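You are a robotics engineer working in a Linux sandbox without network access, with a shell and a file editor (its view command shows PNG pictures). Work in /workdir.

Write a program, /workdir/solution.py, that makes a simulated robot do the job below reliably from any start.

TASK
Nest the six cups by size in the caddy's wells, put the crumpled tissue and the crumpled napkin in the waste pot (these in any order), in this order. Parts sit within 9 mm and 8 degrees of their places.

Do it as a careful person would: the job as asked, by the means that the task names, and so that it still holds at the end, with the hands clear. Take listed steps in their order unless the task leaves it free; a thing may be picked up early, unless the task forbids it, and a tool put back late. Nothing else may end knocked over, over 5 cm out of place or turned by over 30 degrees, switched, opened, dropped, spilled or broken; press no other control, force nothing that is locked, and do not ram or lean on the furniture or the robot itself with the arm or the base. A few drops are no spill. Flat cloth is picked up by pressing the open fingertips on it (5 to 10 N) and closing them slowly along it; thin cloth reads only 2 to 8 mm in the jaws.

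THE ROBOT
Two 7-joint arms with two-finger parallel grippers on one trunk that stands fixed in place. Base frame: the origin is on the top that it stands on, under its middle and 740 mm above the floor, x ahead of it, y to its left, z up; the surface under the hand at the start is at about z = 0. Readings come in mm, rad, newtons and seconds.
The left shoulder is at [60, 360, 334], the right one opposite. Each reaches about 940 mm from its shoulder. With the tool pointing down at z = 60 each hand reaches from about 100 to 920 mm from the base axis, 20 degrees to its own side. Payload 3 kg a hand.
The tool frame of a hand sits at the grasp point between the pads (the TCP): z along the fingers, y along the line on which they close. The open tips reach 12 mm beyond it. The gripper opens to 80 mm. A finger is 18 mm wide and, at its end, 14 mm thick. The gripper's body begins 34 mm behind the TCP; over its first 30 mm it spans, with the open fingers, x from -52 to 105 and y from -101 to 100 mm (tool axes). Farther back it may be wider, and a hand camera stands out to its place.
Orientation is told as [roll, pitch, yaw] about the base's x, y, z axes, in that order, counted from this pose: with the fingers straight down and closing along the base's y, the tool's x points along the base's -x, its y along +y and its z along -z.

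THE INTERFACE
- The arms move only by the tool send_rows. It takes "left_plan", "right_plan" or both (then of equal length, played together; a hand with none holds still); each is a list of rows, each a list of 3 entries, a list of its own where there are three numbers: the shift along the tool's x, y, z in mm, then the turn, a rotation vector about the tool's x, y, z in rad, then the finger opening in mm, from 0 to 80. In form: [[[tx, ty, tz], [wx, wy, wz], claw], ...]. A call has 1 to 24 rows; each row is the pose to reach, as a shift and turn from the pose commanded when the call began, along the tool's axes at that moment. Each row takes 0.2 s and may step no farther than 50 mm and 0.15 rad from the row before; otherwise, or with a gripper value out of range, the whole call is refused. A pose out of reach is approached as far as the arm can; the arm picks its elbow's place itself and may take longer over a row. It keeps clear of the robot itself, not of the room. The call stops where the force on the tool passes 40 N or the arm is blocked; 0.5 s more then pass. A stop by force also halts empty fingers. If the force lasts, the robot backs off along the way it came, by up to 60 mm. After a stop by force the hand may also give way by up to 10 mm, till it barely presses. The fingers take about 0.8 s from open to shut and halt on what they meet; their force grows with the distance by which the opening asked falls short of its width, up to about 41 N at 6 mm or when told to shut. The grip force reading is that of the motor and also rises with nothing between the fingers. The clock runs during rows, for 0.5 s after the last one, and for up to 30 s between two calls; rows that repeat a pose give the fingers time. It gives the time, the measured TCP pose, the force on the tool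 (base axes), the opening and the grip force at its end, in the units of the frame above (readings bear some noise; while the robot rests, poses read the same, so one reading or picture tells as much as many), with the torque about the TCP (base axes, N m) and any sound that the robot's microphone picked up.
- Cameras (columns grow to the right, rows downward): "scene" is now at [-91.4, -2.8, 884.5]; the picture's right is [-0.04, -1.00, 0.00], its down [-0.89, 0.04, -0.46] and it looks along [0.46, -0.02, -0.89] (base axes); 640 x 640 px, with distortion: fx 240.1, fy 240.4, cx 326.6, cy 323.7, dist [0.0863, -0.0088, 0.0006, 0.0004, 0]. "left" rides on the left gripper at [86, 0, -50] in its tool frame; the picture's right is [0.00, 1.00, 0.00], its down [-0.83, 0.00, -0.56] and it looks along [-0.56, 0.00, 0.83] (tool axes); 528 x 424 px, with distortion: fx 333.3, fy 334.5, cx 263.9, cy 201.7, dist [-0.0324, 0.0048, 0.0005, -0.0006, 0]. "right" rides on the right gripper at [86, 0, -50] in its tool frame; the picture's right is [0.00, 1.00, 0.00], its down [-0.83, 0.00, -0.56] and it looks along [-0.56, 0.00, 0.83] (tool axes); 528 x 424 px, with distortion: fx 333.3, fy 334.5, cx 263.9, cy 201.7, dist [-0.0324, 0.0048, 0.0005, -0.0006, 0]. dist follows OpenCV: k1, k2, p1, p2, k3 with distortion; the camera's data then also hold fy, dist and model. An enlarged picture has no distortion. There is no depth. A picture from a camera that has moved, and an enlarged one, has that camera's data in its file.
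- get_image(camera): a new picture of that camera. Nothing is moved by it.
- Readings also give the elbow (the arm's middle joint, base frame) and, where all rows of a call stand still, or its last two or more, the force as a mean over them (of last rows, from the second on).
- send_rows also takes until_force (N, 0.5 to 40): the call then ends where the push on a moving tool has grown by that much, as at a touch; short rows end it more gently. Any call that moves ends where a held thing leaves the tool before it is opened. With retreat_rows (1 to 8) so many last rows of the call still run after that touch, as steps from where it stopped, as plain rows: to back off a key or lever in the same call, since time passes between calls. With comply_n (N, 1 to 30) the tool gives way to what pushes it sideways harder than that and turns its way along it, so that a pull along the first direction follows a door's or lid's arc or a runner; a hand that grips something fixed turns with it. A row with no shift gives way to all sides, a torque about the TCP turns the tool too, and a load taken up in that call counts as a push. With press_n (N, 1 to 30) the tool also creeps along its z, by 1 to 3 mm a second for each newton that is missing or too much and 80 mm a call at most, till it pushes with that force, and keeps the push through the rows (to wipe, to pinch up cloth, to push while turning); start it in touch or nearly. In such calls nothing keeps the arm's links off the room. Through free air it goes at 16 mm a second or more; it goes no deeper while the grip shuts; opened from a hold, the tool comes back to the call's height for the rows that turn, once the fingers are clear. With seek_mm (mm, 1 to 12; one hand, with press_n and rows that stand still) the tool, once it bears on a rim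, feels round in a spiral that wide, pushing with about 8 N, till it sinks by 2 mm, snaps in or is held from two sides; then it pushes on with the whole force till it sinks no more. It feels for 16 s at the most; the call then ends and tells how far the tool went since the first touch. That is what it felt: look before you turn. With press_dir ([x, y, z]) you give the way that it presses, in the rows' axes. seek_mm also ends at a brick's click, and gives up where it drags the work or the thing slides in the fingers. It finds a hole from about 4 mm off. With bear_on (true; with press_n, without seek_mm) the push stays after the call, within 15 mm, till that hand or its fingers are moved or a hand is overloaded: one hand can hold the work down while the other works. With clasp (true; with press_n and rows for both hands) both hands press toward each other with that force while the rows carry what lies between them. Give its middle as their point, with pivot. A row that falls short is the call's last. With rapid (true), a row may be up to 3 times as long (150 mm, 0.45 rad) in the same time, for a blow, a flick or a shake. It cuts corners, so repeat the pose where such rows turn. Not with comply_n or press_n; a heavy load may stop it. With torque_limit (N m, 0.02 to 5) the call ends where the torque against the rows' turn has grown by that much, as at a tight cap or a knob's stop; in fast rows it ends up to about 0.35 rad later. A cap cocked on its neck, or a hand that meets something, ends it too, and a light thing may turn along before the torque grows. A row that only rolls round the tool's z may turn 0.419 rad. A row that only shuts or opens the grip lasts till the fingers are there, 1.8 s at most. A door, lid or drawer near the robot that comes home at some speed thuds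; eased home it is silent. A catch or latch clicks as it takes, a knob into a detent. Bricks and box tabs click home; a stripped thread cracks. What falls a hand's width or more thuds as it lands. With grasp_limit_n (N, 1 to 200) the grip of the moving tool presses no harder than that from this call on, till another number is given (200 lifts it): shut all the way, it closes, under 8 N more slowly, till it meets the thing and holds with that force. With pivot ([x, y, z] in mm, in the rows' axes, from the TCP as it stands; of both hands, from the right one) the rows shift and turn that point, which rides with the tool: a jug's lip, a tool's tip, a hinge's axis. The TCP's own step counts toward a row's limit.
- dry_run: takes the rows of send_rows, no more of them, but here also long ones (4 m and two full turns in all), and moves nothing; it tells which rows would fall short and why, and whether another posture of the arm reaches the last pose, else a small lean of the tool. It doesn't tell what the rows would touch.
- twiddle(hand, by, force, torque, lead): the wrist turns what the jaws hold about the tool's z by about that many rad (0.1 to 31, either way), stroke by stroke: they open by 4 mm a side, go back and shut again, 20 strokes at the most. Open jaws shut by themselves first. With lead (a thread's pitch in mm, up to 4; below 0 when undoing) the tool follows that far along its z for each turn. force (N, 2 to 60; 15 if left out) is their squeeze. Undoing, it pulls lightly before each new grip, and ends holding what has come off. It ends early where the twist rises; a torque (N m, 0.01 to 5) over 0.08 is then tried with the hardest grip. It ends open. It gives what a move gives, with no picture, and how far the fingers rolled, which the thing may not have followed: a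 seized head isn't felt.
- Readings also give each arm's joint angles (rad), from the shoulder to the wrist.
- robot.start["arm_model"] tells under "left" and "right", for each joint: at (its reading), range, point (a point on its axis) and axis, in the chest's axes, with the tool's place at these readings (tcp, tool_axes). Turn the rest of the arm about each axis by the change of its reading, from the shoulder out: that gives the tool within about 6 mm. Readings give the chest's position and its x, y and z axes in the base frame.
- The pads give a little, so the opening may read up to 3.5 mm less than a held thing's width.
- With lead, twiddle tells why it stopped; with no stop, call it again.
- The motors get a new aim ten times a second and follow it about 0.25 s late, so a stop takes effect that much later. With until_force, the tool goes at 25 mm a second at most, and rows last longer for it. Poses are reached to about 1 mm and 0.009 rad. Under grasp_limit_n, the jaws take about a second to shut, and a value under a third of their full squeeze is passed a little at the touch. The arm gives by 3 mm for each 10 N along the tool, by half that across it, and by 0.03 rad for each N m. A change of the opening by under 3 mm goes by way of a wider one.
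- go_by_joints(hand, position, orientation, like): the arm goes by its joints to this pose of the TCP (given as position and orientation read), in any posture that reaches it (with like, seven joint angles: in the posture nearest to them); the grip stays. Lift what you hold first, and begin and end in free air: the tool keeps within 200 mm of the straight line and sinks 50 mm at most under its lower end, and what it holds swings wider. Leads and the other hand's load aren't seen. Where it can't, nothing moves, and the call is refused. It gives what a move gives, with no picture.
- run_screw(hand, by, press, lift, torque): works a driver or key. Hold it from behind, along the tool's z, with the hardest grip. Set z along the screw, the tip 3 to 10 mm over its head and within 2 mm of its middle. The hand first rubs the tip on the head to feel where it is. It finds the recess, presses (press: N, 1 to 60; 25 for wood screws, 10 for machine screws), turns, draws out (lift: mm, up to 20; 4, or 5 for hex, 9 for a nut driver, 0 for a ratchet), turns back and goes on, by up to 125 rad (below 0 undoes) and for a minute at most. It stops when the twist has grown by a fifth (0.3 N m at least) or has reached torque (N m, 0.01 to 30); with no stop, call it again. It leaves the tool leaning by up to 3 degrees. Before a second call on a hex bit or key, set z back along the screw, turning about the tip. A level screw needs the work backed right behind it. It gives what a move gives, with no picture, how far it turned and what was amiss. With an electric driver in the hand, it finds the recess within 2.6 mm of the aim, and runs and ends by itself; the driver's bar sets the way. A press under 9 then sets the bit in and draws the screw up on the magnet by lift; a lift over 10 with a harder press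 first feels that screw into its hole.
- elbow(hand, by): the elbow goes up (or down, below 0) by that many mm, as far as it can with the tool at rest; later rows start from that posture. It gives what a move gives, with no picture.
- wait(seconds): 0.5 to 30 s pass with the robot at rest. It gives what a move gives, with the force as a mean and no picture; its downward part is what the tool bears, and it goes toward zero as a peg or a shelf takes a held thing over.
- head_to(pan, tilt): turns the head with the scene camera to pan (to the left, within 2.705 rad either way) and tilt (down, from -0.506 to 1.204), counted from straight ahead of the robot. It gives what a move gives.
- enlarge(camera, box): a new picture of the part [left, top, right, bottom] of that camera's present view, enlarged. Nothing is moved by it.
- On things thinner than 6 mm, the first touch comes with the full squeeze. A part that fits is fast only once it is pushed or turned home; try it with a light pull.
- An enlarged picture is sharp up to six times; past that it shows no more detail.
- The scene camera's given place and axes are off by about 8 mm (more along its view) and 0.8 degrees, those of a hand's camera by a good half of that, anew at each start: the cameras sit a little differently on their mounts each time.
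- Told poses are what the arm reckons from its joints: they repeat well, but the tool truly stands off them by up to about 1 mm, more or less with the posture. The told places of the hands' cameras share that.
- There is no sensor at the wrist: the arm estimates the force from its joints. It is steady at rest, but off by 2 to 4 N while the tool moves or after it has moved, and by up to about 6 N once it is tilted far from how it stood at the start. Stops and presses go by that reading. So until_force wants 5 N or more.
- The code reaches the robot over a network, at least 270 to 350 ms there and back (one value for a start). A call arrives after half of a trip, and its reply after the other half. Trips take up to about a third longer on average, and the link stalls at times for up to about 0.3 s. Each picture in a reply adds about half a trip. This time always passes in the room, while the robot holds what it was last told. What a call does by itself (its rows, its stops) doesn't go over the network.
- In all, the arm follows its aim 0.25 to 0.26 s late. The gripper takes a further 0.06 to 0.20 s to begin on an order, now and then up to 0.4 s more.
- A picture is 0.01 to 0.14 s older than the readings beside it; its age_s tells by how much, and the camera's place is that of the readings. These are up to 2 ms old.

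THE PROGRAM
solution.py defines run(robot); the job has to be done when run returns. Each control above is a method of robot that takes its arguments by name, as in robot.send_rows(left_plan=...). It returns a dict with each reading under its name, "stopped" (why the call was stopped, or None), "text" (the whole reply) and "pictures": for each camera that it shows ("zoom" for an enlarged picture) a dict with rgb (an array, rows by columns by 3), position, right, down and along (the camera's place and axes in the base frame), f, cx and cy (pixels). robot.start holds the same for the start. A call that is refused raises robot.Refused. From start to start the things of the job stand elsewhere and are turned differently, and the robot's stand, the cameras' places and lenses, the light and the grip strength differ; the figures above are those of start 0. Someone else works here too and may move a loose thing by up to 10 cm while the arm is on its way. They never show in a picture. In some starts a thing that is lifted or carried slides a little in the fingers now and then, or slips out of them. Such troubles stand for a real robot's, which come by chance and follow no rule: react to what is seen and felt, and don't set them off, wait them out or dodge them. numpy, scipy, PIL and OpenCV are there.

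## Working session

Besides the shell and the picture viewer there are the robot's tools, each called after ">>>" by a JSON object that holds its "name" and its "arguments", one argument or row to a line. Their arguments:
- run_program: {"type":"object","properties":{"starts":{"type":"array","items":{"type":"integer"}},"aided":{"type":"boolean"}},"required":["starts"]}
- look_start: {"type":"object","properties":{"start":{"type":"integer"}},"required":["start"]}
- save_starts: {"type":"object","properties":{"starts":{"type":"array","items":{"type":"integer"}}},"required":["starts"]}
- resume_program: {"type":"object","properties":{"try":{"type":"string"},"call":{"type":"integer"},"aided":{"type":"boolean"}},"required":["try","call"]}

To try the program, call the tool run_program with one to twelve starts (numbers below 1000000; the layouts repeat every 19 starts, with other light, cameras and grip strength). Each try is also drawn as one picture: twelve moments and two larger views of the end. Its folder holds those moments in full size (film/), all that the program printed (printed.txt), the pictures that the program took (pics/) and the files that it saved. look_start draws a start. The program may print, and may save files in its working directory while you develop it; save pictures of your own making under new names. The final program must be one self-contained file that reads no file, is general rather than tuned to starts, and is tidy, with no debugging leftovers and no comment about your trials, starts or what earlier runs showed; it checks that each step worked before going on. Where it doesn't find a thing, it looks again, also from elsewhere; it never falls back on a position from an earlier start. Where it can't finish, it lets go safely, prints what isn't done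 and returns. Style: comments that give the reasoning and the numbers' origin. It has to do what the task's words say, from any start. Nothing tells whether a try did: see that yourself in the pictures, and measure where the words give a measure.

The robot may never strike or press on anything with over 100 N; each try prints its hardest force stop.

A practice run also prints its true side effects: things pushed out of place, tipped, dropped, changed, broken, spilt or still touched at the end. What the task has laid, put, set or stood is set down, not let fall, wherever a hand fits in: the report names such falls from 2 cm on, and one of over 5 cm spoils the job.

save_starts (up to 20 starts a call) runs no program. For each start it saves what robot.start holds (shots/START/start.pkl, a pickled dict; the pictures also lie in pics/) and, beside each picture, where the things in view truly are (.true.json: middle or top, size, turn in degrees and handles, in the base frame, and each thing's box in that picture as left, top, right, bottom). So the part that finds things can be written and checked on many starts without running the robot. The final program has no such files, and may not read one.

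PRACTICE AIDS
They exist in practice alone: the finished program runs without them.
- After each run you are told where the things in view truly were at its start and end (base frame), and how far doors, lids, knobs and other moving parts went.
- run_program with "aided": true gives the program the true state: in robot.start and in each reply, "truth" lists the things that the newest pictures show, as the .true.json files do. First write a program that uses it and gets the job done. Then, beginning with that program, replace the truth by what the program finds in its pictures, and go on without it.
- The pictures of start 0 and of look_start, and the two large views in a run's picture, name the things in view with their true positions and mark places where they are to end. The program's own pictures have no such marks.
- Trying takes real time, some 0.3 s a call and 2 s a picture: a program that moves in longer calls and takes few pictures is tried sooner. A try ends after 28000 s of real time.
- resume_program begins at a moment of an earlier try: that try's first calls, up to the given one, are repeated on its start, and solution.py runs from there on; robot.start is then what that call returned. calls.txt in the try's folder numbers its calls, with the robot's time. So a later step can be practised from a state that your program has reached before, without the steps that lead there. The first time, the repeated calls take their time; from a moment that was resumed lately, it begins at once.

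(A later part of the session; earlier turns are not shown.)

```bash
cd /workdir && sed -n 330,610p src/f_job.py; cat src/z_dev.py
```

```text
    def take_aim(self, plan):
        """Look at the thing with the fingertips 14 mm over a wad or 28 over a cup.
        Returns the plan, with the thing's place as seen from there."""
        arm, kind = plan.arm, plan.thing.kind
        arm.go(plan.pick.moved(lifted(plan.thing.at, kind.height + (26 if kind is WAD else 40))), step=25.0)
        thing = self.confirm(arm, plan.thing)
        pick = plan.pick.moved(lifted(thing.at, plan.pick.at[2]))
        if self.room.clearance(arm, pick, thing) < 0:
            raise Setback(f"there is no room round the {kind.name}")
        return replace(plan, thing=thing, pick=pick)

    def see_hold(self, arm, hold):
        """See how far the cup has slid down the fingers.
        Returns the hold, and the picture with cup and fingers left out."""
        size, tcp, view = hold.size, arm.measured().at, self.picture(arm)
        rim = tcp + ((hold.rim or size.height) - hold.hang) * UP
        seen = hold.rim and find_held_rim(view, size, rim)
        LOG('hold slid %s gap %.1f' % (seen and round(rim[2] - seen, 1), arm.gap), 2)  #DEV
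        if seen and abs(rim[2] - seen) > 2:   # less is the measurement's own scatter
            hold, rim = replace(hold, hang=hold.hang + rim[2] - seen), lifted(rim[:2], seen)
        CHECK_HOLD(size, tcp + (size.height - hold.hang) * UP, tcp - hold.hang * UP)  #DEV
        view.hide(cone(tcp - hold.hang * UP, size.foot + 1.5, rim, size.radius + 3))
        return hold, arm.hide_fingers(view)

    def pick_cup(self, plan):
        arm, size = plan.arm, plan.thing.kind
        if arm.lower(plan.pick) > 3:
            raise Setback(f"the fingers don't get down into the {size.name}")
        arm.fingers(size.touch + SPREAD, grasp_limit_n=FULL_GRIP_N)
        if not arm.holding:
            raise Setback(f"the fingers are not in the {size.name}")
        # The spread fingers have centred the cup on themselves; it still stands on the table.
        # At a steep lean the camera is right over the rim's near side, and can't tell its height.
        pose, steep = arm.measured(), plan.pick.lean[1] >= STEEP_LEANS[0, 1]
        rim = None if steep else find_held_rim(self.picture(arm), size, lifted(pose.at[:2], size.height))
        LOG('spread gap %.1f bias %s' % (arm.gap, rim and rim - size.height), 2)  #DEV
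        hold = Hold(size, pose.at[2], rim if rim and abs(rim - size.height) < 7 else None)
        # The next look is taken just off the table, where a poor hold would do no harm.
        arm.carry(pose.at_height(pose.at[2] + 15), step=10.0)
        hold, _ = self.see_hold(arm, hold)
        if hold.hang > pose.at[2] + 5:
            arm.lower(plan.pick)
            raise Setback(f"the {size.name} slides off the fingers")
        return hold

    def turn_wad(self, plan):
        """Turn a held wad on the spot, just off the table. False if the hand has no room for that."""
        arm, pick = plan.arm, plan.pick
        for turn in (0.7, -0.7, 0.35, -0.35):   # small enough not to step over the narrow side, 1.2 rad wide
            way = [Pose(pick.at + 3 * UP, pick.yaw + share * turn, pick.lean) for share in (0.33, 0.67, 1.0)]
            if (all(self.room.clearance(arm, pose, plan.thing, OPEN_HAND) > 6 for pose in way)
                    and arm.first_miss(*way) is None):
                LOG('turning wad by %.2f' % turn)  #DEV
                arm.attempt(way[-1], step=25.0)
                return True
        return False

    def pick_wad(self, plan):
        """Closing jaws may roll a wad to the pads' edge, where the least slide would lose it. And one that is
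        held from end to end would swing round as it slides, and fall through the gap before the fingers
        follow; it is turned first. Either way it is taken anew where it has settled. Returns the mended plan."""
        arm = plan.arm
        for grip in range(6):
            if arm.lower(plan.pick) > 4:
                raise Setback("the fingers don't get down beside the wad")
            before = self.picture(arm)
            arm.fingers(0.0, grasp_limit_n=WAD_GRIP_N)
            alike = likeness(before, self.picture(arm), lifted(plan.thing.at, WAD.height / 2))
            LOG('wad gap %.1f alike %.2f %s' % (arm.gap, alike, CHECK_GRIP(arm)), 2)  #DEV
            # A wad that has kept its place scores about 0.9, a rolled one 0.2. Through its middle it reads 31 or more.
            centred = alike > 0.55 and arm.gap > 28 and not arm.slipped
            if centred and (arm.gap < WIDE or grip > 3 or not self.turn_wad(plan)):
                return plan
            arm.fingers(WAD.free)
            plan = self.take_aim(plan)
        raise Setback("the wad is not well in the jaws")

    # ----- Setting down -----

    def see_mouth(self, view, size, near):
        """The middle of the ring that the cup is to enter. None if the caddy has been moved."""
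        radius, top = self.room.mouth(size)
        ring = trace_ring(view, near, radius, top, 6.0)
        LOG('mouth %s' % (ring and (ring.at.round(1), (ring.at - near).round(1), round(ring.radius - radius, 2), round(ring.share, 2)),), 2)  #DEV
        if ring and abs(ring.radius - radius) < 1.5:
            return ring.at

    def refind_caddy(self, plan):
        """With a thing in hand: find the caddy again, and a pose for setting the thing down in it."""
        room = self.room
        plan.arm.rise(plan.travel)
        room.caddy = find_caddy(self.hand_view(plan.arm), room.caddy) or room.caddy
        return self.onward(plan, None)

    def nest(self, plan, hold):
        """Carry a held cup to just over its well or stack, and seat it there."""
        arm, size, room = plan.arm, hold.size, self.room
        for _ in range(3):
            arm.carry(plan.place.at_height(plan.travel))
            hold, view = self.see_hold(arm, hold)
            mouth = self.see_mouth(view, size, room.caddy.place(size.well_u))
            if mouth is not None:
                arm.carry(plan.place.moved(lifted(mouth, room.mouth(size)[1] + 12 + hold.hang)), step=25.0)
                # From here the cup hides half of the mouth, so this look only tells that it is still there.
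                hold, view = self.see_hold(arm, hold)
                again = self.see_mouth(view, size, mouth)
                if again is not None and apart(again, mouth) < 4:
                    return self.seat(arm, size, plan.place.moved(lifted(mouth, room.seat(size) + hold.hang)))
            plan = self.refind_caddy(plan)
        raise Setback(f"the place for the {size.name} is not to be seen")

    def seat(self, arm, size, home):
        """Lower the cup home by touch, let go, and check that the stack has grown by one nested cup."""
        room = self.room
        # Aiming 1 mm under the seat keeps the push small, though a stop comes 0.25 s late.
        under = home.at_height(home.at[2] - 1)
        short = arm.lower(under)
        if short > 11:   # too early for binding; a brush on the way in ends the move too
            LOG('early stop %.1f' % short)  #DEV
            short = arm.lower(under)
        LOG('seated short %.1f force %s' % (short, arm.reading('force')), 2)  #DEV
        if short > 17:   # on a well's edge it would be 22 or more, on a rim 57
            raise Setback(f"the {size.name} doesn't go into its place")
        # The walls bind before a cup is home: by up to 3 mm a small one, which does no harm, and 5 a large one.
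        if size is LARGE and short > 5:
            arm.press(SEATING_N)
            LOG('pressed z %.1f to %.1f force %s' % (arm.measured().at[2], arm.measured().at[2] - home.at[2] + 1, arm.reading('force')), 2)  #DEV
        arm.fingers(size.free)
        arm.go(arm.aim.at_height(room.seat(size) + size.height + 90), step=25.0)
        if count_stack(self.picture(arm), size, home.at[:2]) != room.done[size] + 1:
            raise Setback(f"the {size.name} isn't seen in its stack")
        room.done[size] += 1

    def bin(self, plan):
        """Carry a held wad to just over the pot, and put it in."""
        arm = plan.arm
        for _ in range(3):
            arm.carry(plan.place.at_height(plan.travel))
            plan = self.refind_caddy(plan)
            arm.carry(plan.place.at_height(plan.travel))
            before = self.picture(arm)
            arm.attempt(plan.place.at_height(POT_TOP + 40), step=25.0, until_force=TOUCH)
            # A wad that slips out from here on may well land in the pot; the check at the end will tell.
            if arm.slipped or pot_in_place(self.hand_view(arm), self.room.caddy):
                return self.leave_in_pot(plan, before)
        raise Setback("the waste pot is not to be seen")

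    def leave_in_pot(self, plan, before):
        """Lower the wad as far as the fingers fit, let go, and check that it has stayed in the pot."""
        arm, room = plan.arm, self.room
        # A finger is 14.5 thick up to 6 behind the TCP and then gains 0.66 a mm. Opened by 4, both
        # have to fit the pot's 90 with 4 to spare, or they would wedge and lift the caddy.
        slim, spare = POT_TOP - 6, (86 - 4 - arm.gap) / 2 - 14.5
        home = plan.place.at_height(max(plan.place.at[2], slim - max(spare, 0) / 0.66))
        # The wad passes the pot's edge 5 nearer to the middle. With the TCP under that edge, it is surely inside.
        entry = home.at[:2] + (room.caddy.place(POT_U) - home.at[:2]) / 3
        short = arm.lower(home.moved(lifted(entry, max(home.at[2], slim))))
        if short > 3 and arm.aim.at[2] > POT_TOP and not arm.slipped:
            raise Setback("the wad has caught on the pot's edge")
        arm.attempt(home, step=20.0, until_force=TOUCH)
        LOG('pot gap %.1f z %.1f short %.1f off %s' % (arm.gap, arm.aim.at[2], short, (arm.measured().at - home.at).round(1)))  #DEV
        kept = arm.holding
        arm.fingers(arm.gap + 4)
        arm.rise(slim + 3)
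        arm.fingers(52.0)   # with only their slim ends in the pot, the fingers can clear the wad's creases
        arm.attempt(plan.place.at_height(plan.travel), step=20.0)
        change = pot_change(before, self.picture(arm), room.caddy)
        arm.fingers(0.0, grasp_limit_n=FULL_GRIP_N)
        # A wad covers 1000 mm², but the napkin is as brown as the pot's floor, and a wall may hide half of it.
        # So one that was kept until it was inside needs less proof than one that slipped out above.
        if arm.holding or change < (150 if kept else 400):
            raise Setback("the wad hasn't stayed in the pot")
        room.done[WAD] += 1

    def set_down(self, plan):
        """Set a held thing down on the table."""
        arm, place = plan.arm, plan.place
        arm.carry(place.at_height(plan.travel))
        arm.carry(place.at_height(place.at[2] + 25), step=25.0)
        if arm.lower(place.at_height(place.at[2] - 1)) > 13:   # a thing can't have slid by more
            raise Setback(f"something is under the {plan.thing.kind.name}")
        arm.fingers(plan.thing.kind.free)
        self.room.loose.append(replace(plan.thing, at=plan.spot))

    def put_back(self, plan):
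        """After a setback, get rid of what is still in the hand: on a free spot, where the next try is easier,
        else where it was, and at worst on whatever is straight below."""
        arm = plan.arm
        for spot in [*self.room.free_spots(plan.thing)[:6:2], plan.thing.at]:
            with suppress(Setback):
                if arm.holding:
                    self.set_down(self.onward(plan, spot))
            if arm.opening == plan.thing.kind.free:
                return
        if arm.holding:
            arm.lower(arm.aim.at_height(plan.pick.at[2]))
            arm.fingers(plan.thing.kind.free)

    def move(self, plan):
        """Pick a thing up and take it where the plan says. Whatever happens, the hand ends empty."""
        arm, kind, taken = plan.arm, plan.thing.kind, False
        try:
            plan = self.approach(plan)
            plan, hold = (self.pick_wad(plan), None) if kind is WAD else (plan, self.pick_cup(plan))
            self.room.loose.remove(plan.thing)
            taken = True
            arm.carry(arm.aim.at_height(plan.travel), step=30.0)
            if plan.spot is not None:
                self.set_down(plan)
            elif kind is WAD:
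                self.bin(plan)
            else:
                self.nest(plan, hold)
        except Setback:
            LOG('move setback: %s' % (__import__('sys').exc_info()[1],))  #DEV
            self.mishaps.append((arm, arm.goal))
            if taken:
                self.doubt = kind is not WAD
                self.put_back(plan)
            else:
                arm.fingers(kind.free)
            raise

    # ----- The whole -----

    def one_round(self, kind, failures):
        if failures == 3:   # what keeps failing may be no wad at all, so they have to be found anew
            self.room.loose = [thing for thing in self.room.loose if thing.kind is not WAD]
        # Cups that aren't accounted for could be hit; wads are too low for that.
        self.survey({SMALL, LARGE, kind})
        if kind not in self.unfinished()[:1]:   # a recount has changed what comes next
            return
        things = self.room.things(kind)
        if not things:
            raise Setback(f"no further {kind.name} is to be seen")
        # What has gone wrong twice in a row may well go better from another place.
        plan = (failures in (2, 4) and self.make_way(things)) or self.plan(things, self.arms) or self.make_way(things)
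        if plan is None:
            raise Setback(f"no arm has a clear way to a {kind.name}")
        self.move(plan)

    def unfinished(self):
        return [kind for kind in ORDER if self.room.done[kind] < kind.count]

    def work(self):
        calibrated, checked, failures = False, False, 0
        for _ in range(ROUNDS):
            try:
                if not calibrated:
                    self.calibrate()
                    calibrated = True
                if self.unfinished():
                    self.one_round(self.unfinished()[0], failures)
                else:
                    self.find_caddy()
                    self.recount()
                    checked = not self.unfinished()
                failures, self.mishaps = 0, []
            except Setback as why:
                print(f"Setback: {why}.")
                failures += 1
            if checked or failures == PATIENCE:
                break
        for arm in self.arms:
            with suppress(Setback):
                arm.park()
        for kind in self.unfinished():
            print(f"Not done: only {self.room.done[kind]} of the {kind.count} {kind.name}s are in the caddy.")
        print("The job is done." if checked else "The job could not be finished and checked.")


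def run(robot):
    robot = SPY(robot)  #DEV
    Job(robot).work()

import pickle as _pk
_S = {'t': 0.0, 'truth': [], 'n': 0, 'log': open('log.txt', 'w') if __name__ != 'vis' else None}
def LOG(text, level=1):
    if _S['log'] is None: return
    line = '%6.1f #%d %s' % (_S['t'], _S['n'], str(text).replace('np.float64', '').replace('array', '').replace('\n', ' '))
    _S['log'].write(line + '\n'); _S['log'].flush()
_print = print
def print(*a):
    LOG(' '.join(map(str, a))); _print(*a)
class SPY:
    def __init__(s, r): s.r, s.start, s.Refused = r, r.start, r.Refused
    def __getattr__(s, n):
        def f(**k):
            _S['n'] += 1
            rep = getattr(s.r, n)(**k)
            _S['t'] = rep.get('time_s', _S['t'])
            if rep.get('truth'):
                _S['truth'] = rep['truth'] + ([o for o in _S['truth'] if o not in rep['truth']] if n == 'enlarge' and _S.get('last') == 'enlarge' else [])
            _S['last'] = n
            if n in ('get_image', 'enlarge'):
                import sys; fr = sys._getframe(); tags = []
                while fr: tags.append(fr.f_code.co_name); fr = fr.f_back
                p = list(rep['pictures'].values())[0]
                _S.setdefault('pics', []).append(dict(n=_S['n'], position=p['position'], cx=p['cx'], tags=tags[1:7], truth=rep.get('truth'), rep={a: b for a, b in rep.items() if a not in ('pictures', 'truth', 'text')}))
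                _pk.dump(_S['pics'], open('pics.pkl', 'wb'))
            if rep.get('stopped') and 'as much as was asked' not in rep['stopped']: LOG('STOP %s %s' % (n, rep['stopped']))
            if 'thud' in rep.get('text', '') or 'ound' in rep.get('text', '').replace('round', ''): LOG('TEXT ' + rep['text'][:300])
            return rep
        return f
def _near(kind, at):
    key = {'small cup': 'small', 'large cup': 'large', 'paper wad': 'crumpled', 'caddy': 'caddy'}[kind]
    c = [o for o in _S['truth'] if key in o['name']]
    return min(c, key=lambda o: apart(o['centre'], at)) if c else None
def CHECK_THING(t):
    o = _near(t.kind.name, t.at)
    LOG('seen %s %s err %s' % (t.kind.name, t.at.round(1), o and (t.at - o['centre'][:2]).round(1)), 2)
def CHECK_ROOM(room):
    o = _near('caddy', room.caddy.at)
    out = 'survey caddy %s %.0f err %s' % (room.caddy.at.round(), np.degrees(wrap(room.caddy.yaw)), o and ((room.caddy.at - o['centre'][:2]).round(), round(np.degrees(wrap(room.caddy.yaw - np.radians(o['yaw']))), 1)))
    for t in room.loose:
        o = _near(t.kind.name, t.at); out += ' %s%s%s' % (t.kind.name[0], t.at.round().astype(int), 'e%.0f' % apart(o['centre'], t.at) if o else '')
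    LOG(out)
def CHECK_HOLD(size, rim, foot):
    o = _near(size.name, rim)
    if o and abs(o['centre'][2] - (rim + foot)[2] / 2) < 40: LOG('   true: mid err %s tilt %s (seen %.1f) foot z err %.1f' % (((rim + foot) / 2 - o['centre']).round(1), o['tilt'], np.degrees(apart(rim, foot) / size.height), foot[2] - o['foot_top_z'][0]), 2)
def CHECK_SWING(arm, pose):
    turn, shift, out = np.eye(3), arm.chest, []
    for angle, at, point, axis in zip(arm.reading("joint angles"), arm.model["at"], arm.model["point"], arm.model["axis"]):
        place = turn @ point + shift; out.append(place)
        turn = turn @ Rotation.from_rotvec((angle - at) * np.array(axis)).as_matrix()
        shift = place - turn @ point
    axis = pose.axes[:, 2]; back = pose.at - WRIST_BACK * axis; m, r = arm.wrist(pose) - back, out[5] - back
    _S.setdefault('swing', []).append((_S['n'], arm.side, *pose.at, pose.yaw, pose.lean[1], np.linalg.norm(m + back - arm.shoulder), np.arctan2(np.cross(m, r) @ axis, m @ r), *arm.reading("joint angles"), *out[3]))
    np.save('swing.npy', np.array(_S['swing']))
def CHECK_GRIP(arm):
    p = arm.measured(); o = _near('paper wad', p.at)
    if not o: return ''
    t = p.to_tool(np.array(o['centre']))
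    return 'true %s [%3.0f %3.0f y%4.0f t%3.0f] lean %.2f z %.1f' % (o['name'][9:], t[0], t[2], (o['yaw'] - np.degrees(p.yaw) + 90) % 180 - 90, o['tilt'], p.lean[1], p.at[2])
```

```bash
cd /workdir && cat src/c_view.py
```

```text
# ---------------------------------------------------------------------------------------------
# Pictures. There is no depth, so each thing is sought in a top view at its own known height.
# ---------------------------------------------------------------------------------------------


class View:
    """A picture with its camera. Colours are logarithms, counted from the picture's median (the
    grey table), which removes the camera's brightness and colour cast."""

    def __init__(self, camera, picture):
        self.camera, self.picture = camera, picture
        logs = np.log(picture["rgb"].astype(np.float32) + 6)   # the 6 damps the grain in the dark
        light, warm = logs.mean(-1), logs[..., 0] - logs[..., 2]   # warm is high on wood, small cups and napkin
        self.light, self.warm = light - np.median(light), warm - np.median(warm)
        self.focal = np.array([picture["f"], picture.get("fy", picture["f"])])
        self.middle = np.array([picture["cx"], picture["cy"]])
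        self.distortion = np.array(picture.get("dist", np.zeros(5)), float)
        self.blind = np.zeros(self.light.shape, np.uint8)
        self.mounted(np.zeros(6))

    def mounted(self, mount):
        """Correct the camera's told place by a shift and a rotation vector, in its own axes."""
        told = np.array([self.picture[axis] for axis in ("right", "down", "along")])
        self.position = self.picture["position"] + mount[:3] @ told
        self.axes = Rotation.from_rotvec(mount[3:]).as_matrix() @ told
        return self

    def project(self, points):
        seen = (points - self.position) @ self.axes.T
        # Clipping keeps points that are behind the camera or far outside from folding back in.
        x, y = np.moveaxis(np.clip(seen[..., :2] / np.maximum(seen[..., 2:], 1e-3), -1.6, 1.6), -1, 0)
        k1, k2, p1, p2, _ = self.distortion
        r2 = x * x + y * y
        radial = 1 + k1 * r2 + k2 * r2 * r2
        bent = [x * radial + 2 * p1 * x * y + p2 * (r2 + 2 * x * x),
                y * radial + 2 * p2 * x * y + p1 * (r2 + 2 * y * y)]
        return np.stack(bent, -1) * self.focal + self.middle

    def on_level(self, pixels, z):
        """The xy where these pixels' rays meet the level plane at z."""
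        flat = ((pixels - self.middle) / self.focal).reshape(-1, 1, 2)
        rays = lifted(cv2.undistortPoints(flat, np.eye(3), self.distortion)[:, 0], 1.0) @ self.axes
        return self.position[:2] + rays[:, :2] * ((z - self.position[2]) / rays[:, 2])[:, None]

    def sample(self, channel, points):
        """The channel's values at a 2-D array of points; NaN where the picture doesn't show them."""
        known = np.where(self.blind, np.float32(np.nan), channel)
        return cv2.remap(known, self.project(points).astype(np.float32), None, cv2.INTER_LINEAR,
                         borderValue=np.nan)

    def shown(self, points):
        """The share of these points that lies in the picture's usable part."""
        return np.isfinite(self.sample(self.light, points[None])).mean()

    def hide(self, points):
        """From now on, leave out the part of the picture that the hull of these points covers."""
        if ((points - self.position) @ self.axes[2]).min() > 10:
            cv2.fillConvexPoly(self.blind, cv2.convexHull(self.project(points).astype(np.int32)), 1)


def joined(left, right):
    """One picture from two enlargements that lie side by side in the same camera's view."""
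    scale = left["f"] / right["f"]
    move = np.array([[scale, 0, left["cx"] - scale * right["cx"]], [0, scale, left["cy"] - scale * right["cy"]]])
    rows, columns = left["rgb"].shape[:2]
    size = int(move[0, 2] + scale * right["rgb"].shape[1]), rows
    rgb = cv2.warpAffine(right["rgb"], move, size, borderMode=cv2.BORDER_REPLICATE)
    rgb[:, :columns] = left["rgb"]
    return {**left, "rgb": rgb}


def grid(low, high, step):
    """The xy of a top view's cells, indexed [x, y]."""
    return np.stack(np.meshgrid(*(np.arange(a, b, step) for a, b in zip(low, high)), indexing="ij"), -1)


def shifted(image, offset):
    """The top view, read at each cell plus an offset in cells (one for all, or one for each)."""
    rows, columns = np.indices(image.shape, np.float32)
    offset = np.float32(offset)
    return cv2.remap(image, columns + offset[..., 1], rows + offset[..., 0], cv2.INTER_LINEAR, borderValue=np.nan)


SPOKES = around(90)


@dataclass
class Ring:
    """A level, bright ring in one picture: a cup's rim or a well's edge."""
    view: View
    z: float   # the height and the radius that it was sought with
    sought: float
    at: np.ndarray
    radius: float
    share: float   # of its round that was traced
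    pixels: np.ndarray

    @property
    def centre(self):
        """Its middle in space: a ring that looks too wide is that much nearer to the camera."""
        camera = self.view.position
        return camera + (lifted(self.at, self.z) - camera) * self.sought / self.radius


def flank(view, points, spokes):
    """The level step across a 3 mm bead; longer where it is seen at a slant."""
    ray = points - view.position
    return 3.0 * np.hypot(1, (ray[..., :2] * spokes).sum(-1) / ray[..., 2])[..., None] * spokes


def bead_scores(view, spokes, middles, radii):
    """How much like a rim's bead the picture is, up to 2, for each spoke and each circle. A bead is
    brighter than the cup's inside and differs from what lies outside; in the hand's shade the table
    may outshine it. Each of its two edges counts half at a contrast of 0.1, ten times the grain."""
    points = middles + lifted(np.reshape(radii, (-1, 1)) * spokes[:, None], 0.0)
    step = lifted(flank(view, points, spokes[:, None]), 0.0)

    def rise(channel, edge):
        inside, outside = (view.sample(cv2.GaussianBlur(channel, (0, 0), 0.8), points + (edge + side) * step)
                           for side in (-0.3, 0.3))
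        return gaussian_filter1d(np.nan_to_num(outside - inside), 1.5, axis=0)

    inner, outer = rise(view.light, -0.5), np.hypot(rise(view.light, 0.5), rise(view.warm, 0.5) / 2)
    return inner / (abs(inner) + 0.1) + outer / (outer + 0.1)


def trace_ring(view, at, sought, z, slack=4.0, least=0.3):
    """Find a rim or edge within slack of the given circle, over at least that share of its round."""
    circle, step = np.array([*at, sought], float), 0.25
    offsets = np.arange(-12, 12.1, step)
    for reach, swell in ((slack, 1.5), (1.0, 0.75)):   # try shifts and radii: first coarsely, then finely
        scores = bead_scores(view, SPOKES, lifted(circle[:2], z), circle[2] + offsets)
        shifts = np.linspace(-reach, reach, 17)
        tries = np.stack(np.meshgrid(shifts, shifts, np.linspace(-swell, swell, 7)), -1).reshape(-1, 3)
        index = np.round((tries @ lifted(SPOKES, 1.0).T - offsets[0]) / step).astype(int).clip(0, len(offsets) - 1)
        total = scores[np.arange(len(SPOKES)), index].mean(1) - 0.01 * (circle[2] + tries[:, 2] - sought) ** 2
        circle += tries[total.argmax()]
    offsets = np.arange(-1.5, 1.6, step)
    scores = bead_scores(view, SPOKES, lifted(circle[:2], z), circle[2] + offsets)
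    crests = offsets[scores.argmax(1)]
    clear = (scores.max(1) > 0.9) & (abs(crests) < 1.1)
    if clear.mean() >= least:
        pixels = view.project(lifted(circle[:2] + (circle[2] + crests)[clear, None] * SPOKES[clear], z))
        return Ring(view, z, sought, circle[:2], circle[2], clear.mean(), pixels)


def find_rings(view, radius, z, low, high, least=0.6):
    """The rims of this radius and height between low and high, the most complete first.
    Chance arcs on other things make up about half a round at most."""
    step = 1.5
    cells = grid(low - radius - 6, high + radius + 6, step)
    light = view.sample(cv2.GaussianBlur(view.light, (0, 0), 0.7), lifted(cells, z))
    votes = np.zeros_like(light)
    for spoke in around(36)[:18]:
        side = flank(view, lifted(cells[::8, ::8], z), spoke) * 1.15 / step
        side = cv2.resize(np.float32(side), light.shape[::-1])
        flanks = shifted(light, side), shifted(light, -side)
        ridge = (light - np.maximum(*flanks)) / 0.06
        for sign, outer in zip((1, -1), flanks):
            vote = np.nan_to_num(np.clip(np.maximum(ridge, np.minimum((outer - light) / 0.3, 0.6)), 0, 1))
            votes += np.nan_to_num(shifted(vote, sign * spoke * radius / step)) / 36
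    rings = []
    for _ in range(10):
        at = cells[np.unravel_index(votes.argmax(), votes.shape)]
        if votes.max() < least / 2.5:
            break
        votes[np.linalg.norm(cells - at, axis=-1) < radius] = 0
        ring = trace_ring(view, at, radius, z, least=least)
        if ring and abs(ring.radius / radius - 1) < 0.07:   # an uncorrected camera is off by up to 4 %
            rings.append(ring)
    return sorted(rings, key=lambda ring: -ring.share)


def count_stack(view, size, well):
    """How many cups are nested in a well, from the height of the top rim; 0 if none is seen.
    Seen from above, the top rim is whole, while the lower ones show by 0.65 at most."""
    tops = BOARD_TOP + size.height + size.pitch * np.arange(size.count)
    rings = [trace_ring(view, well, size.radius, top, 8.0, 0.75) for top in tops]
    rings = [ring for ring in rings if ring and apart(ring.centre, well) < 9]
    if not rings:
        return 0
    rim = min(rings, key=lambda ring: abs(ring.radius - size.radius)).centre
    over = rim[2] - tops - 2.5   # a cup may stick up to 5 mm short of its seat, but never goes below it
    LOG('stack off %s rim over %s' % ((rim[:2] - well).round(1), (rim[2] - tops).round(1)))  #DEV
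    return 1 + int(abs(over).argmin()) if abs(over).min() < 6.5 else 0


def find_held_rim(view, size, near):
    """The height of a held cup's rim, from the third of it that faces the camera; None if unclear.
    The fingers keep it in place sideways."""
    toward = view.position - near
    spokes = unit(np.arctan2(toward[1], toward[0]) + np.linspace(-1.05, 1.05, 21))
    # Any lower, it would be off the fingertips; and 16 under it, a large cup has a stripe that looks alike.
    middles = near + np.arange(-12, 8, 0.5)[:, None] * UP
    scores = gaussian_filter1d(bead_scores(view, spokes, middles, size.radius).mean(0), 1.0)
    LOG('rim contrast %.2f' % scores.max(), 2)  #DEV
    return middles[scores.argmax(), 2] if scores.max() > 1.2 else None   # a rim scores 1.6


def find_caddy(view, known=None):
    """The caddy, or None. The pattern is wood inside the board's outline and none outside, and the pot's
    black top edge with lighter things beside it. A hand camera shows only a part of it, where dark cups
    could pass for the pot of a caddy turned round; so it seeks no farther than a known one may be moved."""
    low, high = (known.at - 120, known.at + 120) if known else TABLE
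    yaws = known.yaw + np.arange(-7, 8) / 10 if known else np.arange(0, 2 * np.pi, 0.1)
    step, reach = 5.0, 150.0   # the reach takes in the board at any yaw
    cells = grid(low - reach, high + reach + step, step)
    wood = np.clip(view.sample(view.warm, lifted(cells, BOARD_TOP)) / 0.5, 0, 1)
    dark = np.clip(-view.sample(view.light, lifted(cells, POT_TOP)) / 0.7, -0.5, 1.5)
    wood, dark = np.nan_to_num(wood, nan=0.3), np.nan_to_num(dark, nan=0.3)
    offsets = grid([-reach, -reach], [reach + 1, reach + 1], step)
    best, caddy = 0.65, None   # half of what it scores in full view
    for yaw in yaws:
        local = Caddy(np.zeros(2), yaw).local(offsets)
        edge = box_distance(local, BOARD) / 15
        board = -edge * np.exp(-edge ** 2) * (local[..., 0] < POT_U - POT[0])
        edge = (box_distance(local - [POT_U, 0], POT) + POT_WALL / 2) / 7.5
        pot = (1 - 2 * edge ** 2) * np.exp(-edge ** 2)
        score = sum(cv2.matchTemplate(image, np.float32(2 * (shape - shape.mean()) / abs(shape).sum()), cv2.TM_CCORR)
                    for image, shape in ((wood, board), (dark, pot)))
        if score.max() > best:
            best, caddy = score.max(), Caddy(cells[np.unravel_index(score.argmax(), score.shape)] + reach, yaw)
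    LOG('caddy score %s %.2f' % (view.camera, best), 2)  #DEV
    return caddy and align_caddy(view, align_caddy(view, caddy, 2.5), 0.8)


def align_caddy(view, rough, step):
    """Shift and turn the caddy by up to five steps, till board and pot lie on their outlines.
    A side that faces the camera is outlined by its lower edge, any other by its upper one."""
    camera, shifts = rough.local(view.position[:2]), grid([-5, -5], [6, 6], 1.0).reshape(-1, 1, 2) * step
    yaws, scores = rough.yaw + np.arange(-5, 6) * step / 150, 0
    for u, half, low, high, channel in ((0, BOARD, 0, BOARD_TOP, view.warm),
                                        (POT_U, POT, BOARD_TOP, POT_TOP, -view.light)):
        normals = np.repeat(around(4).round(), 12, axis=0)
        edges = (normals + normals[:, ::-1] * np.tile(np.linspace(-0.85, 0.85, 12), 4)[:, None]) * half + [u, 0]
        heights = np.where(((camera - edges) * normals).sum(1) > 0, low, high)
        inside, outside = (view.sample(cv2.GaussianBlur(channel, (0, 0), 1.0), lifted(np.concatenate(
            [rough.at + shifts + (edges + side * normals) @ turn_z(yaw)[:2, :2].T for yaw in yaws]), heights))
            for side in (-step - 0.5, step + 0.5))
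        scores = scores + np.nan_to_num(np.tanh(np.maximum(inside - outside, 0))).sum(1)
    turn, shift = divmod(scores.argmax(), len(shifts))
    return Caddy(rough.at + shifts[shift, 0], yaws[turn])


def pot_in_place(view, caddy):
    """From close over the pot: whether its two black end walls are where they should be."""
    inside, outside = (view.sample(view.light, np.array([
        [[*caddy.place(POT_U + u, side * (POT[1] + step)), POT_TOP] for u in np.linspace(-35, 35, 15)]
        for side in (-1, 1)])) for step in (-6, 4))
    contrast = (outside - inside)[np.isfinite(outside - inside)]   # about 1
    LOG('pot edge %d points, %s' % (len(contrast), np.percentile(contrast, [15, 50]).round(2) if len(contrast) else ''), 2)  #DEV
    return len(contrast) > 5 and np.percentile(contrast, 15) > 0.25


def pot_change(before, after, caddy):
    """The area of the pot's inside that differs between two pictures from the same place, in mm²."""
    local = grid(-np.array(POT) + 10, np.array(POT) - 10, 1.0)
    cells = lifted(caddy.place(POT_U) + local @ turn_z(caddy.yaw)[:2, :2].T, BOARD_TOP + WAD.height)
    changes = [cv2.GaussianBlur(after.sample(new, cells) - before.sample(old, cells), (0, 0), 1.5)
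               for old, new in ((before.light, after.light), (before.warm, after.warm))]
    LOG('pot change %s' % [int((np.hypot(*changes) > t).sum()) for t in (.1, .15, .2, .3)], 2)  #DEV
    return (np.hypot(*changes) > 0.2).sum()


def creased(view, cells):
    """The cells (1 mm) that creased things cover: surely, and perhaps. The white tissue can be as grey as
    the table and the napkin is as brown as wood, but only they have crisp edges: the table's shades are soft."""
    crispness = 0
    for channel, weight in ((view.light, 1.0), (view.warm, 0.5)):
        top = view.sample(cv2.GaussianBlur(channel, (0, 0), 0.8), lifted(cells, WAD.height / 2))
        top = cv2.GaussianBlur(top, (5, 5), 0.8)
        crispness = crispness + weight * np.hypot(*np.gradient(top - cv2.GaussianBlur(top, (9, 9), 2.5)))
    seen = np.isfinite(crispness)
    least = max(0.008, 3.5 * np.median(crispness[seen]) if seen.any() else 0.0)   # well over the grain
    small, wide = (cv2.getStructuringElement(cv2.MORPH_ELLIPSE, (mm, mm)) for mm in (7, 15))
    for share in (1.0, 0.8):
        marked = np.uint8(np.nan_to_num(crispness) > share * least)
        solid = binary_fill_holes(cv2.morphologyEx(marked, cv2.MORPH_CLOSE, small))
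        yield cv2.morphologyEx(np.uint8(solid), cv2.MORPH_OPEN, wide)   # sheds lines and specks


def find_wads(view, low, high):
    """Compact, creased patches of a wad's size: 35 by 41 mm, and up to 14 more with blur and slant."""
    cells = grid(low - 40, high + 40, 1.0)
    # Deep shade is so grainy that it looks creased too. It has a tone of about -0.8, either wad over -0.3.
    tone = np.nan_to_num(view.sample(view.light + 2 * view.warm, lifted(cells, WAD.height / 2)))
    wads = []
    for patches in creased(view, cells):
        for line in cv2.findContours(patches, cv2.RETR_EXTERNAL, cv2.CHAIN_APPROX_NONE)[0]:
            outline = cells[line[:, 0, 1], line[:, 0, 0]]
            at, widths = (outline.min(0) + outline.max(0)) / 2, np.ptp(outline @ around(24).T, axis=0)
            if (widths.min() > 27 and widths.max() < 64 and cv2.contourArea(line) > 0.62 * widths.min() * widths.max()
                    and np.median(tone[np.linalg.norm(cells - at, axis=-1) < 12]) > -0.45
                    and all(apart(at, wad.at) > SAME for wad in wads)):
                wads.append(Thing(WAD, at, outline))
    return [wad for wad in wads if (TABLE[0] < wad.at).all() and (wad.at < TABLE[1]).all()]


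def find_again(view, thing):
    """A thing that is still about where it was, else None. Less evidence has to do than for finding it:
    near the hand a rim is shaded and partly hidden, and a wad's shadow may join its patch."""
    kind = thing.kind
    if kind is WAD:
        for wad in find_wads(view, thing.at - 70, thing.at + 70):
            if apart(wad.at, thing.at) < SAME:
                return wad
        cells = grid(thing.at - 110, thing.at + 110, 1.0)
        core = next(creased(view, cells))[np.linalg.norm(cells - thing.at, axis=-1) < 13]
        LOG('wad core %.2f' % core.mean(), 2)  #DEV
        return thing if core.mean() > 0.95 else None
    shown = view.shown(lifted(thing.at + kind.radius * SPOKES, kind.height))
    ring = trace_ring(view, thing.at, kind.radius, kind.height, 6.0, max(0.2, 0.55 * shown))
    LOG('ring again %s of %.2f' % (ring and (round(ring.share, 2), round(ring.radius, 1)), shown), 2)  #DEV
    return ring and Thing(kind, ring.at)


def likeness(before, after, at):
    """How alike two pictures from the same place show the creases round a point, up to 1. They may have
    shifted by 8 to the side, which is how closing jaws centre a thing, and by 3 across that."""
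    cells = at + grid([-15, -20], [15, 20], 0.5) @ after.axes[[1, 0]]

    def creases(view):
        crisp = cv2.GaussianBlur(view.light, (0, 0), 1.5) - cv2.GaussianBlur(view.light, (0, 0), 8.0)
        return np.nan_to_num(view.sample(crisp, cells))

    return cv2.matchTemplate(creases(before), creases(after)[6:-6, 16:-16], cv2.TM_CCOEFF_NORMED).max()


def fit_mounts(rings):
    """The errors of the cameras' mounts that make all sightings of each ring agree, and the misfit.
    Uncorrected, the head camera misplaces things by up to 25 mm and a hand camera by up to 11."""
    cameras = ("scene", "left", "right")
    spreads = np.array([[8, 8, 15, 0.014, 0.014, 0.014]] + [[4.5, 4.5, 8, 0.008, 0.008, 0.008]] * 2)   # as told
    firsts, owners = [], []
    for ring in rings:   # two cups of a size stand at least 58 mm apart
        same = [i for i, first in enumerate(firsts) if first.z == ring.z and apart(first.at, ring.at) < 40]
        owners.append(same[0] if same else len(firsts))
        firsts += [] if same else [ring]

    def misfits(guess):
        mounts, middles = guess[:18].reshape(3, 6) * spreads, guess[18:].reshape(-1, 2)
        parts = [guess[:18]]
        for ring, owner in zip(rings, owners):
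            view = ring.view.mounted(mounts[cameras.index(ring.view.camera)])
            off = np.linalg.norm(view.on_level(ring.pixels[::6], ring.z) - middles[owner], axis=1) - ring.sought
            parts.append(off / 2.5)   # 15 such points count as the arm's own error of under 1 mm
        return np.concatenate(parts)

    fit = least_squares(misfits, np.concatenate([np.zeros(18), *(ring.at for ring in firsts)]), loss="soft_l1")
    return dict(zip(cameras, fit.x[:18].reshape(3, 6) * spreads)), 2.5 * np.percentile(abs(fit.fun[18:]), 90)
```

```bash
cd /workdir && ls runs | tail -12; for d in runs/08[1-5]*; do echo $d; cat $d/printed.txt | head -20; done; cat lg.sh
```

```text
080_start30028
080_start30031
080_start30033
080_start408
080_start409
080_start529
080_start5534
081_start30028
082_start30028
083_start30028
084_start30028
085_start30028
runs/081_start30028
runs/082_start30028
0 z 185.6 F 1.6 up [(14.0, 91.0, 0), (38.0, -59.0, 0)] down [(14.0, 91.0, 0), (32.0, -59.0, 0)]
1 z 185.8 F 1.9 up [(19.0, 93.0, 1), (37.0, -58.0, 1)] down [(14.0, 93.0, 1), (31.0, -58.0, 1)]
2 z 185.9 F 1.6 up [(20.0, 95.0, 0), (38.0, -55.0, 0)] down [(14.0, 95.0, 0), (32.0, -55.0, 0)]
3 z 185.9 F 2.3 up [(20.0, 97.0, 0), (38.0, -54.0, 0)] down [(14.0, 97.0, 0), (32.0, -54.0, 0)]
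4 z 185.6 F 1.9 up [(20.0, 99.0, 0), (38.0, -51.0, 0)] down [(14.0, 99.0, 0), (32.0, -51.0, 0)]
5 z 185.7 F 1.7 up [(20.0, 101.0, 0), (38.0, -50.0, 0)] down [(14.0, 101.0, 0), (32.0, -50.0, 0)]
6 z 185.9 F 0.6 up [(20.0, 103.0, 1), (38.0, -47.0, 1)] down [(14.0, 103.0, 1), (31.0, -47.0, 1)]
7 z 185.6 F 1.6 up [(20.0, 105.0, 0), (37.0, -45.0, 0)] down [(14.0, 105.0, 0), (32.0, -45.0, 0)]
8 z 185.6 F 3.2 up [(20.0, 107.0, 0), (38.0, -44.0, 0)] down [(14.0, 107.0, 0), (32.0, -44.0, 0)]
9 z 185.9 F 2.0 up [(19.0, 109.0, 1), (37.0, -41.0, 1)] down [(14.0, 109.0, 1), (31.0, -41.0, 1)]
10 z 185.7 F 2.6 up [(20.0, 111.0, 0), (38.0, -39.0, 0)] down [(14.0, 111.0, 0), (32.0, -39.0, 0)]
11 z 185.7 F 2.0 up [(20.0, 113.0, 0), (37.0, -38.0, 0)] down [(14.0, 113.0, 0), (32.0, -38.0, 0)]
runs/083_start30028
above z 190.6 F -0.6 [(14.0, 91.0, 0), (37.0, -59.0, 0)] None
8 z 189.7 F 0.4 [(14.0, 90.0, 0), (36.0, -59.0, 0)] None
7 z 189.3 F 0.2 [(14.0, 90.0, 0), (35.0, -59.0, 0)] None
6 z 187.8 F -0.6 [(14.0, 90.0, 0), (34.0, -59.0, 0)] None
5 z 187.6 F 0.3 [(14.0, 91.0, 0), (33.0, -59.0, 0)] None
4 z 185.9 F 0.1 [(14.0, 91.0, 0), (32.0, -59.0, 0)] None
3 z 184.6 F 0.7 [(14.0, 89.0, 0), (31.0, -60.0, 0)] None
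2 z 184.6 F 2.6 [(14.0, 88.0, 0), (30.0, -60.0, 0)] None
1 z 184.3 F 6.1 [(14.0, 89.0, 0), (30.0, -60.0, 0)] None
0 z 184.2 F 9.7 [(13.0, 89.0, 0), (30.0, -59.0, 0)] None
runs/084_start30028
above z 221.7 F 0.0 [(14.0, 92.0, 0), (67.0, -53.0, 0)]
touch z 181.0 F 1.8 [(14.0, 91.0, 0), (27.0, -53.0, 0)]
pressed z 179.2 F 0.4 [(14.0, 91.0, 0), (25.0, -53.0, 0)]
rocked z 178.5 F 18.5 [(13.0, 91.0, 1), (25.0, -53.0, 1)]
rocked z 178.2 F 19.4 [(13.0, 91.0, 1), (25.0, -53.0, 1)]
rocked z 178.1 F 17.3 [(13.0, 90.0, 1), (25.0, -54.0, 1)]
runs/085_start30028
touch z 185.7 F [0.7 0.6 1.4] [(14.0, 92.0, 0), (32.0, -59.0, 0)] stopped in row 11 (left hand): the force on the tool changed by as much as was asked; the commanded pose now lies on the row's line, as far along as the tool got
twist+ 10 z 185.5 F [-0.2  2.4 10. ] [(13.0, 109.0, 1), (31.0, -42.0, 1)] None
twist- 10 z 185.6 F [1.4 2.9 9.3] [(13.0, 92.0, 1), (31.0, -59.0, 1)] None
twist+ 28 z 179.0 F [-1.7  5.  28.1] [(13.0, 104.0, 1), (25.0, -43.0, 1)] None
twist- 28 z 178.6 F [ 0.   4.1 26.5] [(13.0, 88.0, 1), (25.0, -59.0, 1)] None
rock z 177.7 F [ 2.  4. 25.] [(13.0, 86.0, 1), (25.0, -59.0, 1)] None
stir z 177.7 F [ 2.9  2.8 22. ] [(13.0, 86.0, 1), (25.0, -59.0, 1)] None
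#!/bin/bash
# lg.sh RUN [extra grep -v]
grep -v "score\|contrast\|survey\|short r\|short l\|wall ${2:+\|$2}" runs/$1/log.txt | cut -c1-${W:-170}cat: runs/081_start30028/printed.txt: No such file or directory
```

```bash
cd /workdir && grep -hE "seated short|pressed z|stack off|under load|early stop" runs/080*/log.txt | awk '{$1="";print}' | cut -c1-100 | head -130; ls runs/080_start30028
```

```text
 #65 seated short 1.0 force [2.1 1. 1.1]
 #68 stack off [-0.1 -1.3] rim over [ 2.3 -6.7 -15.7]
 #92 seated short 3.5 force [-0.6 2.2 0.9]
 #95 stack off [0.9 0. ] rim over [12.5 3.5 -5.5]
 #120 seated short 6.1 force [ 0.4 -0.7 -0.4]
 #123 stack off [-0.5 0.5] rim over [20.7 11.7 2.7]
 #148 seated short 1.2 force [0.8 0.4 0.8]
 #151 stack off [0.2 0.4] rim over [ 1.8 -11.2 -24.2]
 #175 seated short 1.3 force [0.4 0.1 3.9]
 #178 stack off [ 0.7 -0.1] rim over [17.5 4.5 -8.5]
 #203 seated short 8.9 force [ 0.1 0.2 -0.2]
 #204 under load z 195.3 force [ 0.4 -1.2 21.8]
 #205 pressed z 195.5 to 2.3 force [2. 2.1 1.9]
 #208 stack off [-0.8 0.2] rim over [31.2 18.2 5.2]
 #316 stack off [ 0.3 -0.9] rim over [21.9 12.9 3.9]
 #319 stack off [ 0.1 -0.2] rim over [30.8 17.8 4.8]
 #66 seated short 0.9 force [0.5 0.2 2.3]
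 #69 stack off [ 1.5 -1.3] rim over [ 1.2 -7.8 -16.8]
 #95 seated short 4.3 force [-1.3 -0.9 1.2]
 #98 stack off [-0.3 0.3] rim over [10.3 1.3 -7.7]
 #170 seated short 4.5 force [1.1 0.7 0.2]
 #173 stack off [0.5 0.8] rim over [20.5 11.5 2.5]
 #197 seated short 1.0 force [-0.5 -2.6 4.4]
 #200 stack off [0.5 0.1] rim over [ 0.9 -12.1 -25.1]
 #223 seated short 5.4 force [ 1.5 -1.6 0.6]
 #224 under load z 181.6 force [-1.8 -6.7 28.7]
 #225 pressed z 181.9 to 5.0 force [ 1.2 -1.2 1.3]
 #228 stack off [ 0.1 -0.3] rim over [ 14.9 1.9 -11.1]
 #299 seated short 5.2 force [-1.5 -0.1 1.3]
 #300 under load z 190.6 force [-6.3 7.4 31.5]
 #301 pressed z 190.9 to 1.3 force [-2.7 1.8 7.9]
 #304 stack off [0.8 0.2] rim over [24.4 11.4 -1.6]
 #387 stack off [ 0.5 -0.3] rim over [20. 11. 2.]
 #390 stack off [-1.6 0.5] rim over [23.9 10.9 -2.1]
 #65 seated short 1.3 force [ 0.1 -0.4 1.9]
 #68 stack off [ 0.4 -1.5] rim over [ 0. -9. -18.]
 #92 seated short 4.1 force [-0.8 0.6 -0.8]
 #95 stack off [-0.4 0.3] rim over [ 9. 0. -9.]
 #121 seated short 3.2 force [-0.2 -0.3 3.4]
 #124 stack off [0.7 1.1] rim over [20.8 11.8 2.8]
 #148 seated short 1.0 force [-0.3 -0.7 1. ]
 #151 stack off [-0.4 0. ] rim over [ 0. -13. -26.]
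 #175 seated short 4.6 force [-0.3 -1.3 0.1]
 #178 stack off [-0. -0.2] rim over [16.3 3.3 -9.7]
 #202 seated short 7.7 force [-0.5 -0.1 2.5]
 #203 under load z 198.8 force [-1.2 -1.3 31.1]
 #204 pressed z 198.9 to 7.0 force [1.2 1.6 8.8]
 #207 stack off [1.5 0.9] rim over [32.5 19.5 6.5]
 #315 stack off [-0.6 1.8] rim over [20. 11. 2.]
 #318 stack off [-0.8 1.8] rim over [31. 18. 5.]
 #65 seated short 0.8 force [ 2.7 -0.7 -0.3]
 #68 stack off [-2. 0.5] rim over [ 2.4 -6.6 -15.6]
 #92 seated short 7.2 force [1.7 1.2 0. ]
 #95 stack off [ 1.7 -0.6] rim over [10.2 1.2 -7.8]
 #124 seated short 2.9 force [0. 1.6 1.2]
 #127 stack off [ 0.4 -1.7] rim over [20.8 11.8 2.8]
 #152 early stop 25.8
 #154 seated short 1.1 force [-0.3 -0.8 2.6]
 #157 stack off [-0.7 1.1] rim over [ 1.6 -11.4 -24.4]
 #188 seated short 6.1 force [0.5 1. 1.3]
 #189 under load z 178.2 force [ 1. -2. 25.5]
 #190 pressed z 177.8 to -1.1 force [3.1 1.5 8.7]
 #193 stack off [1.2 0.3] rim over [ 13. 0. -13.]
 #216 seated short 3.7 force [ 0.3 -0.7 1.3]
 #219 stack off [ 1.5 -0.3] rim over [29.4 16.4 3.4]
 #357 stack off [-0.6 -1. ] rim over [22. 13. 4.]
 #360 stack off [-1.6 0.8] rim over [30. 17. 4.]
 #65 seated short 1.1 force [-1.2 2.5 0.9]
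 #68 stack off [-0.4 -1.4] rim over [ 1.2 -7.8 -16.8]
 #92 seated short 2.3 force [-0.3 0.5 3.8]
 #95 stack off [-0.7 0.3] rim over [11.6 2.6 -6.4]
 #121 seated short 4.1 force [-1.4 -1.1 1.9]
 #124 stack off [-0.6 0.8] rim over [22.2 13.2 4.2]
 #150 early stop 35.0
 #152 seated short 26.4 force [-0.3 -2. -0.4]
 #168 stack off [-0.9 1.5] rim over [23. 14. 5.]
 #195 seated short 1.0 force [0.2 1.7 3.1]
 #198 stack off [-1. 0.5] rim over [ 0.9 -12.1 -25.1]
 #222 seated short 6.4 force [-0.4 -1.6 2.3]
 #223 under load z 174.9 force [-3. 1.4 30. ]
 #224 pressed z 175.2 to -2.3 force [-1.1 -2. 9.8]
 #227 stack off [ 0.3 -0.2] rim over [ 11.4 -1.6 -14.6]
 #253 seated short 8.9 force [-0.6 -0.6 1.9]
 #254 under load z 189.3 force [-1.6 2.2 30. ]
 #255 pressed z 189.5 to 1.7 force [-0.1 -3.6 3.1]
 #258 stack off [-0.5 -0.3] rim over [24.1 11.1 -1.9]
 #333 stack off [-0.9 1.8] rim over [24. 15. 6.]
 #336 stack off [-0.7 1.7] rim over [25. 12. -1.]
 #65 seated short 0.8 force [1.7 0. 0.9]
 #68 stack off [-0.4 1.9] rim over [ 1.3 -7.7 -16.7]
 #106 seated short 3.3 force [ 0.2 -0.8 0.1]
 #109 stack off [-1.2 0.4] rim over [12.6 3.6 -5.4]
 #136 seated short 5.9 force [ 1.9 1.6 -0.8]
 #139 stack off [ 1.3 -0.3] rim over [21.2 12.2 3.2]
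 #164 seated short 0.9 force [ 0.5 -1.5 3.7]
 #167 stack off [-0.2 -0.7] rim over [ 0.8 -12.2 -25.2]
 #190 seated short 4.4 force [0.8 0.5 1.4]
 #193 stack off [0.5 0.3] rim over [17.5 4.5 -8.5]
 #263 seated short 10.6 force [ 1.1 -0.5 2.5]
 #264 under load z 199.3 force [-2.5 -4.1 31.1]
 #265 pressed z 199.5 to 9.9 force [-0.6 0.8 9.7]
 #275 stack off [-1.9 1.1] rim over [21.7 12.7 3.7]
 #278 stack off [-0.1 -0.5] rim over [34. 21. 8.]
 #366 stack off [-1.8 1. ] rim over [21.9 12.9 3.9]
 #369 stack off [ 0. -0.3] rim over [33.7 20.7 7.7]
 #79 seated short 1.0 force [-0.4 -1.1 -0.7]
 #82 stack off [-1.6 -0.4] rim over [ 1.3 -7.7 -16.7]
 #108 seated short 2.4 force [-0.2 -1. 2.4]
 #111 stack off [-0.1 0.3] rim over [11.7 2.7 -6.3]
 #138 seated short 5.3 force [-1.8 -0.9 2.1]
 #141 stack off [1.3 0.7] rim over [20. 11. 2.]
 #166 seated short 1.2 force [-1.8 0. 0.3]
 #169 stack off [0.3 0.7] rim over [ 1.7 -11.3 -24.3]
 #192 seated short 5.8 force [-0.9 -0.3 3.2]
 #193 under load z 183.8 force [-4. 3.1 30.6]
 #194 pressed z 183.1 to 4.5 force [0. 0.5 2.1]
 #197 stack off [ 0. -0.3] rim over [16.3 3.3 -9.7]
 #222 seated short 5.0 force [-3.1 0.9 1.5]
 #223 under load z 197.6 force [-0.7 -4.8 29.5]
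 #224 pressed z 197.6 to 3.2 force [-1.1 -0.1 10.4]
 #227 stack off [ 0.9 -1.3] rim over [32.7 19.7 6.7]
 #324 stack off [-1.4 0.6] rim over [20.1 11.1 2.1]
 #327 stack off [-1.2 -0.7] rim over [31.3 18.3 5.3]
 #65 seated short 0.9 force [0.3 1.2 1.2]
 #68 stack off [-0. -1.] rim over [ 1.2 -7.8 -16.8]
 #92 seated short 2.7 force [-0.1 0. 0.2]
 #95 stack off [ 0.6 -0.8] rim over [11.6 2.6 -6.4]
 #119 seated short 2.4 force [-1.6 -0.5 1.6]
 #122 stack off [0.1 1. ] rim over [21.8 12.8 3.8]
 #147 seated short 1.6 force [0. 0.6 1.5]
calls.txt
film
film.png
log.txt
mounts.pkl
pics
pics.pkl
printed.txt
solution.py
swing.npy
```

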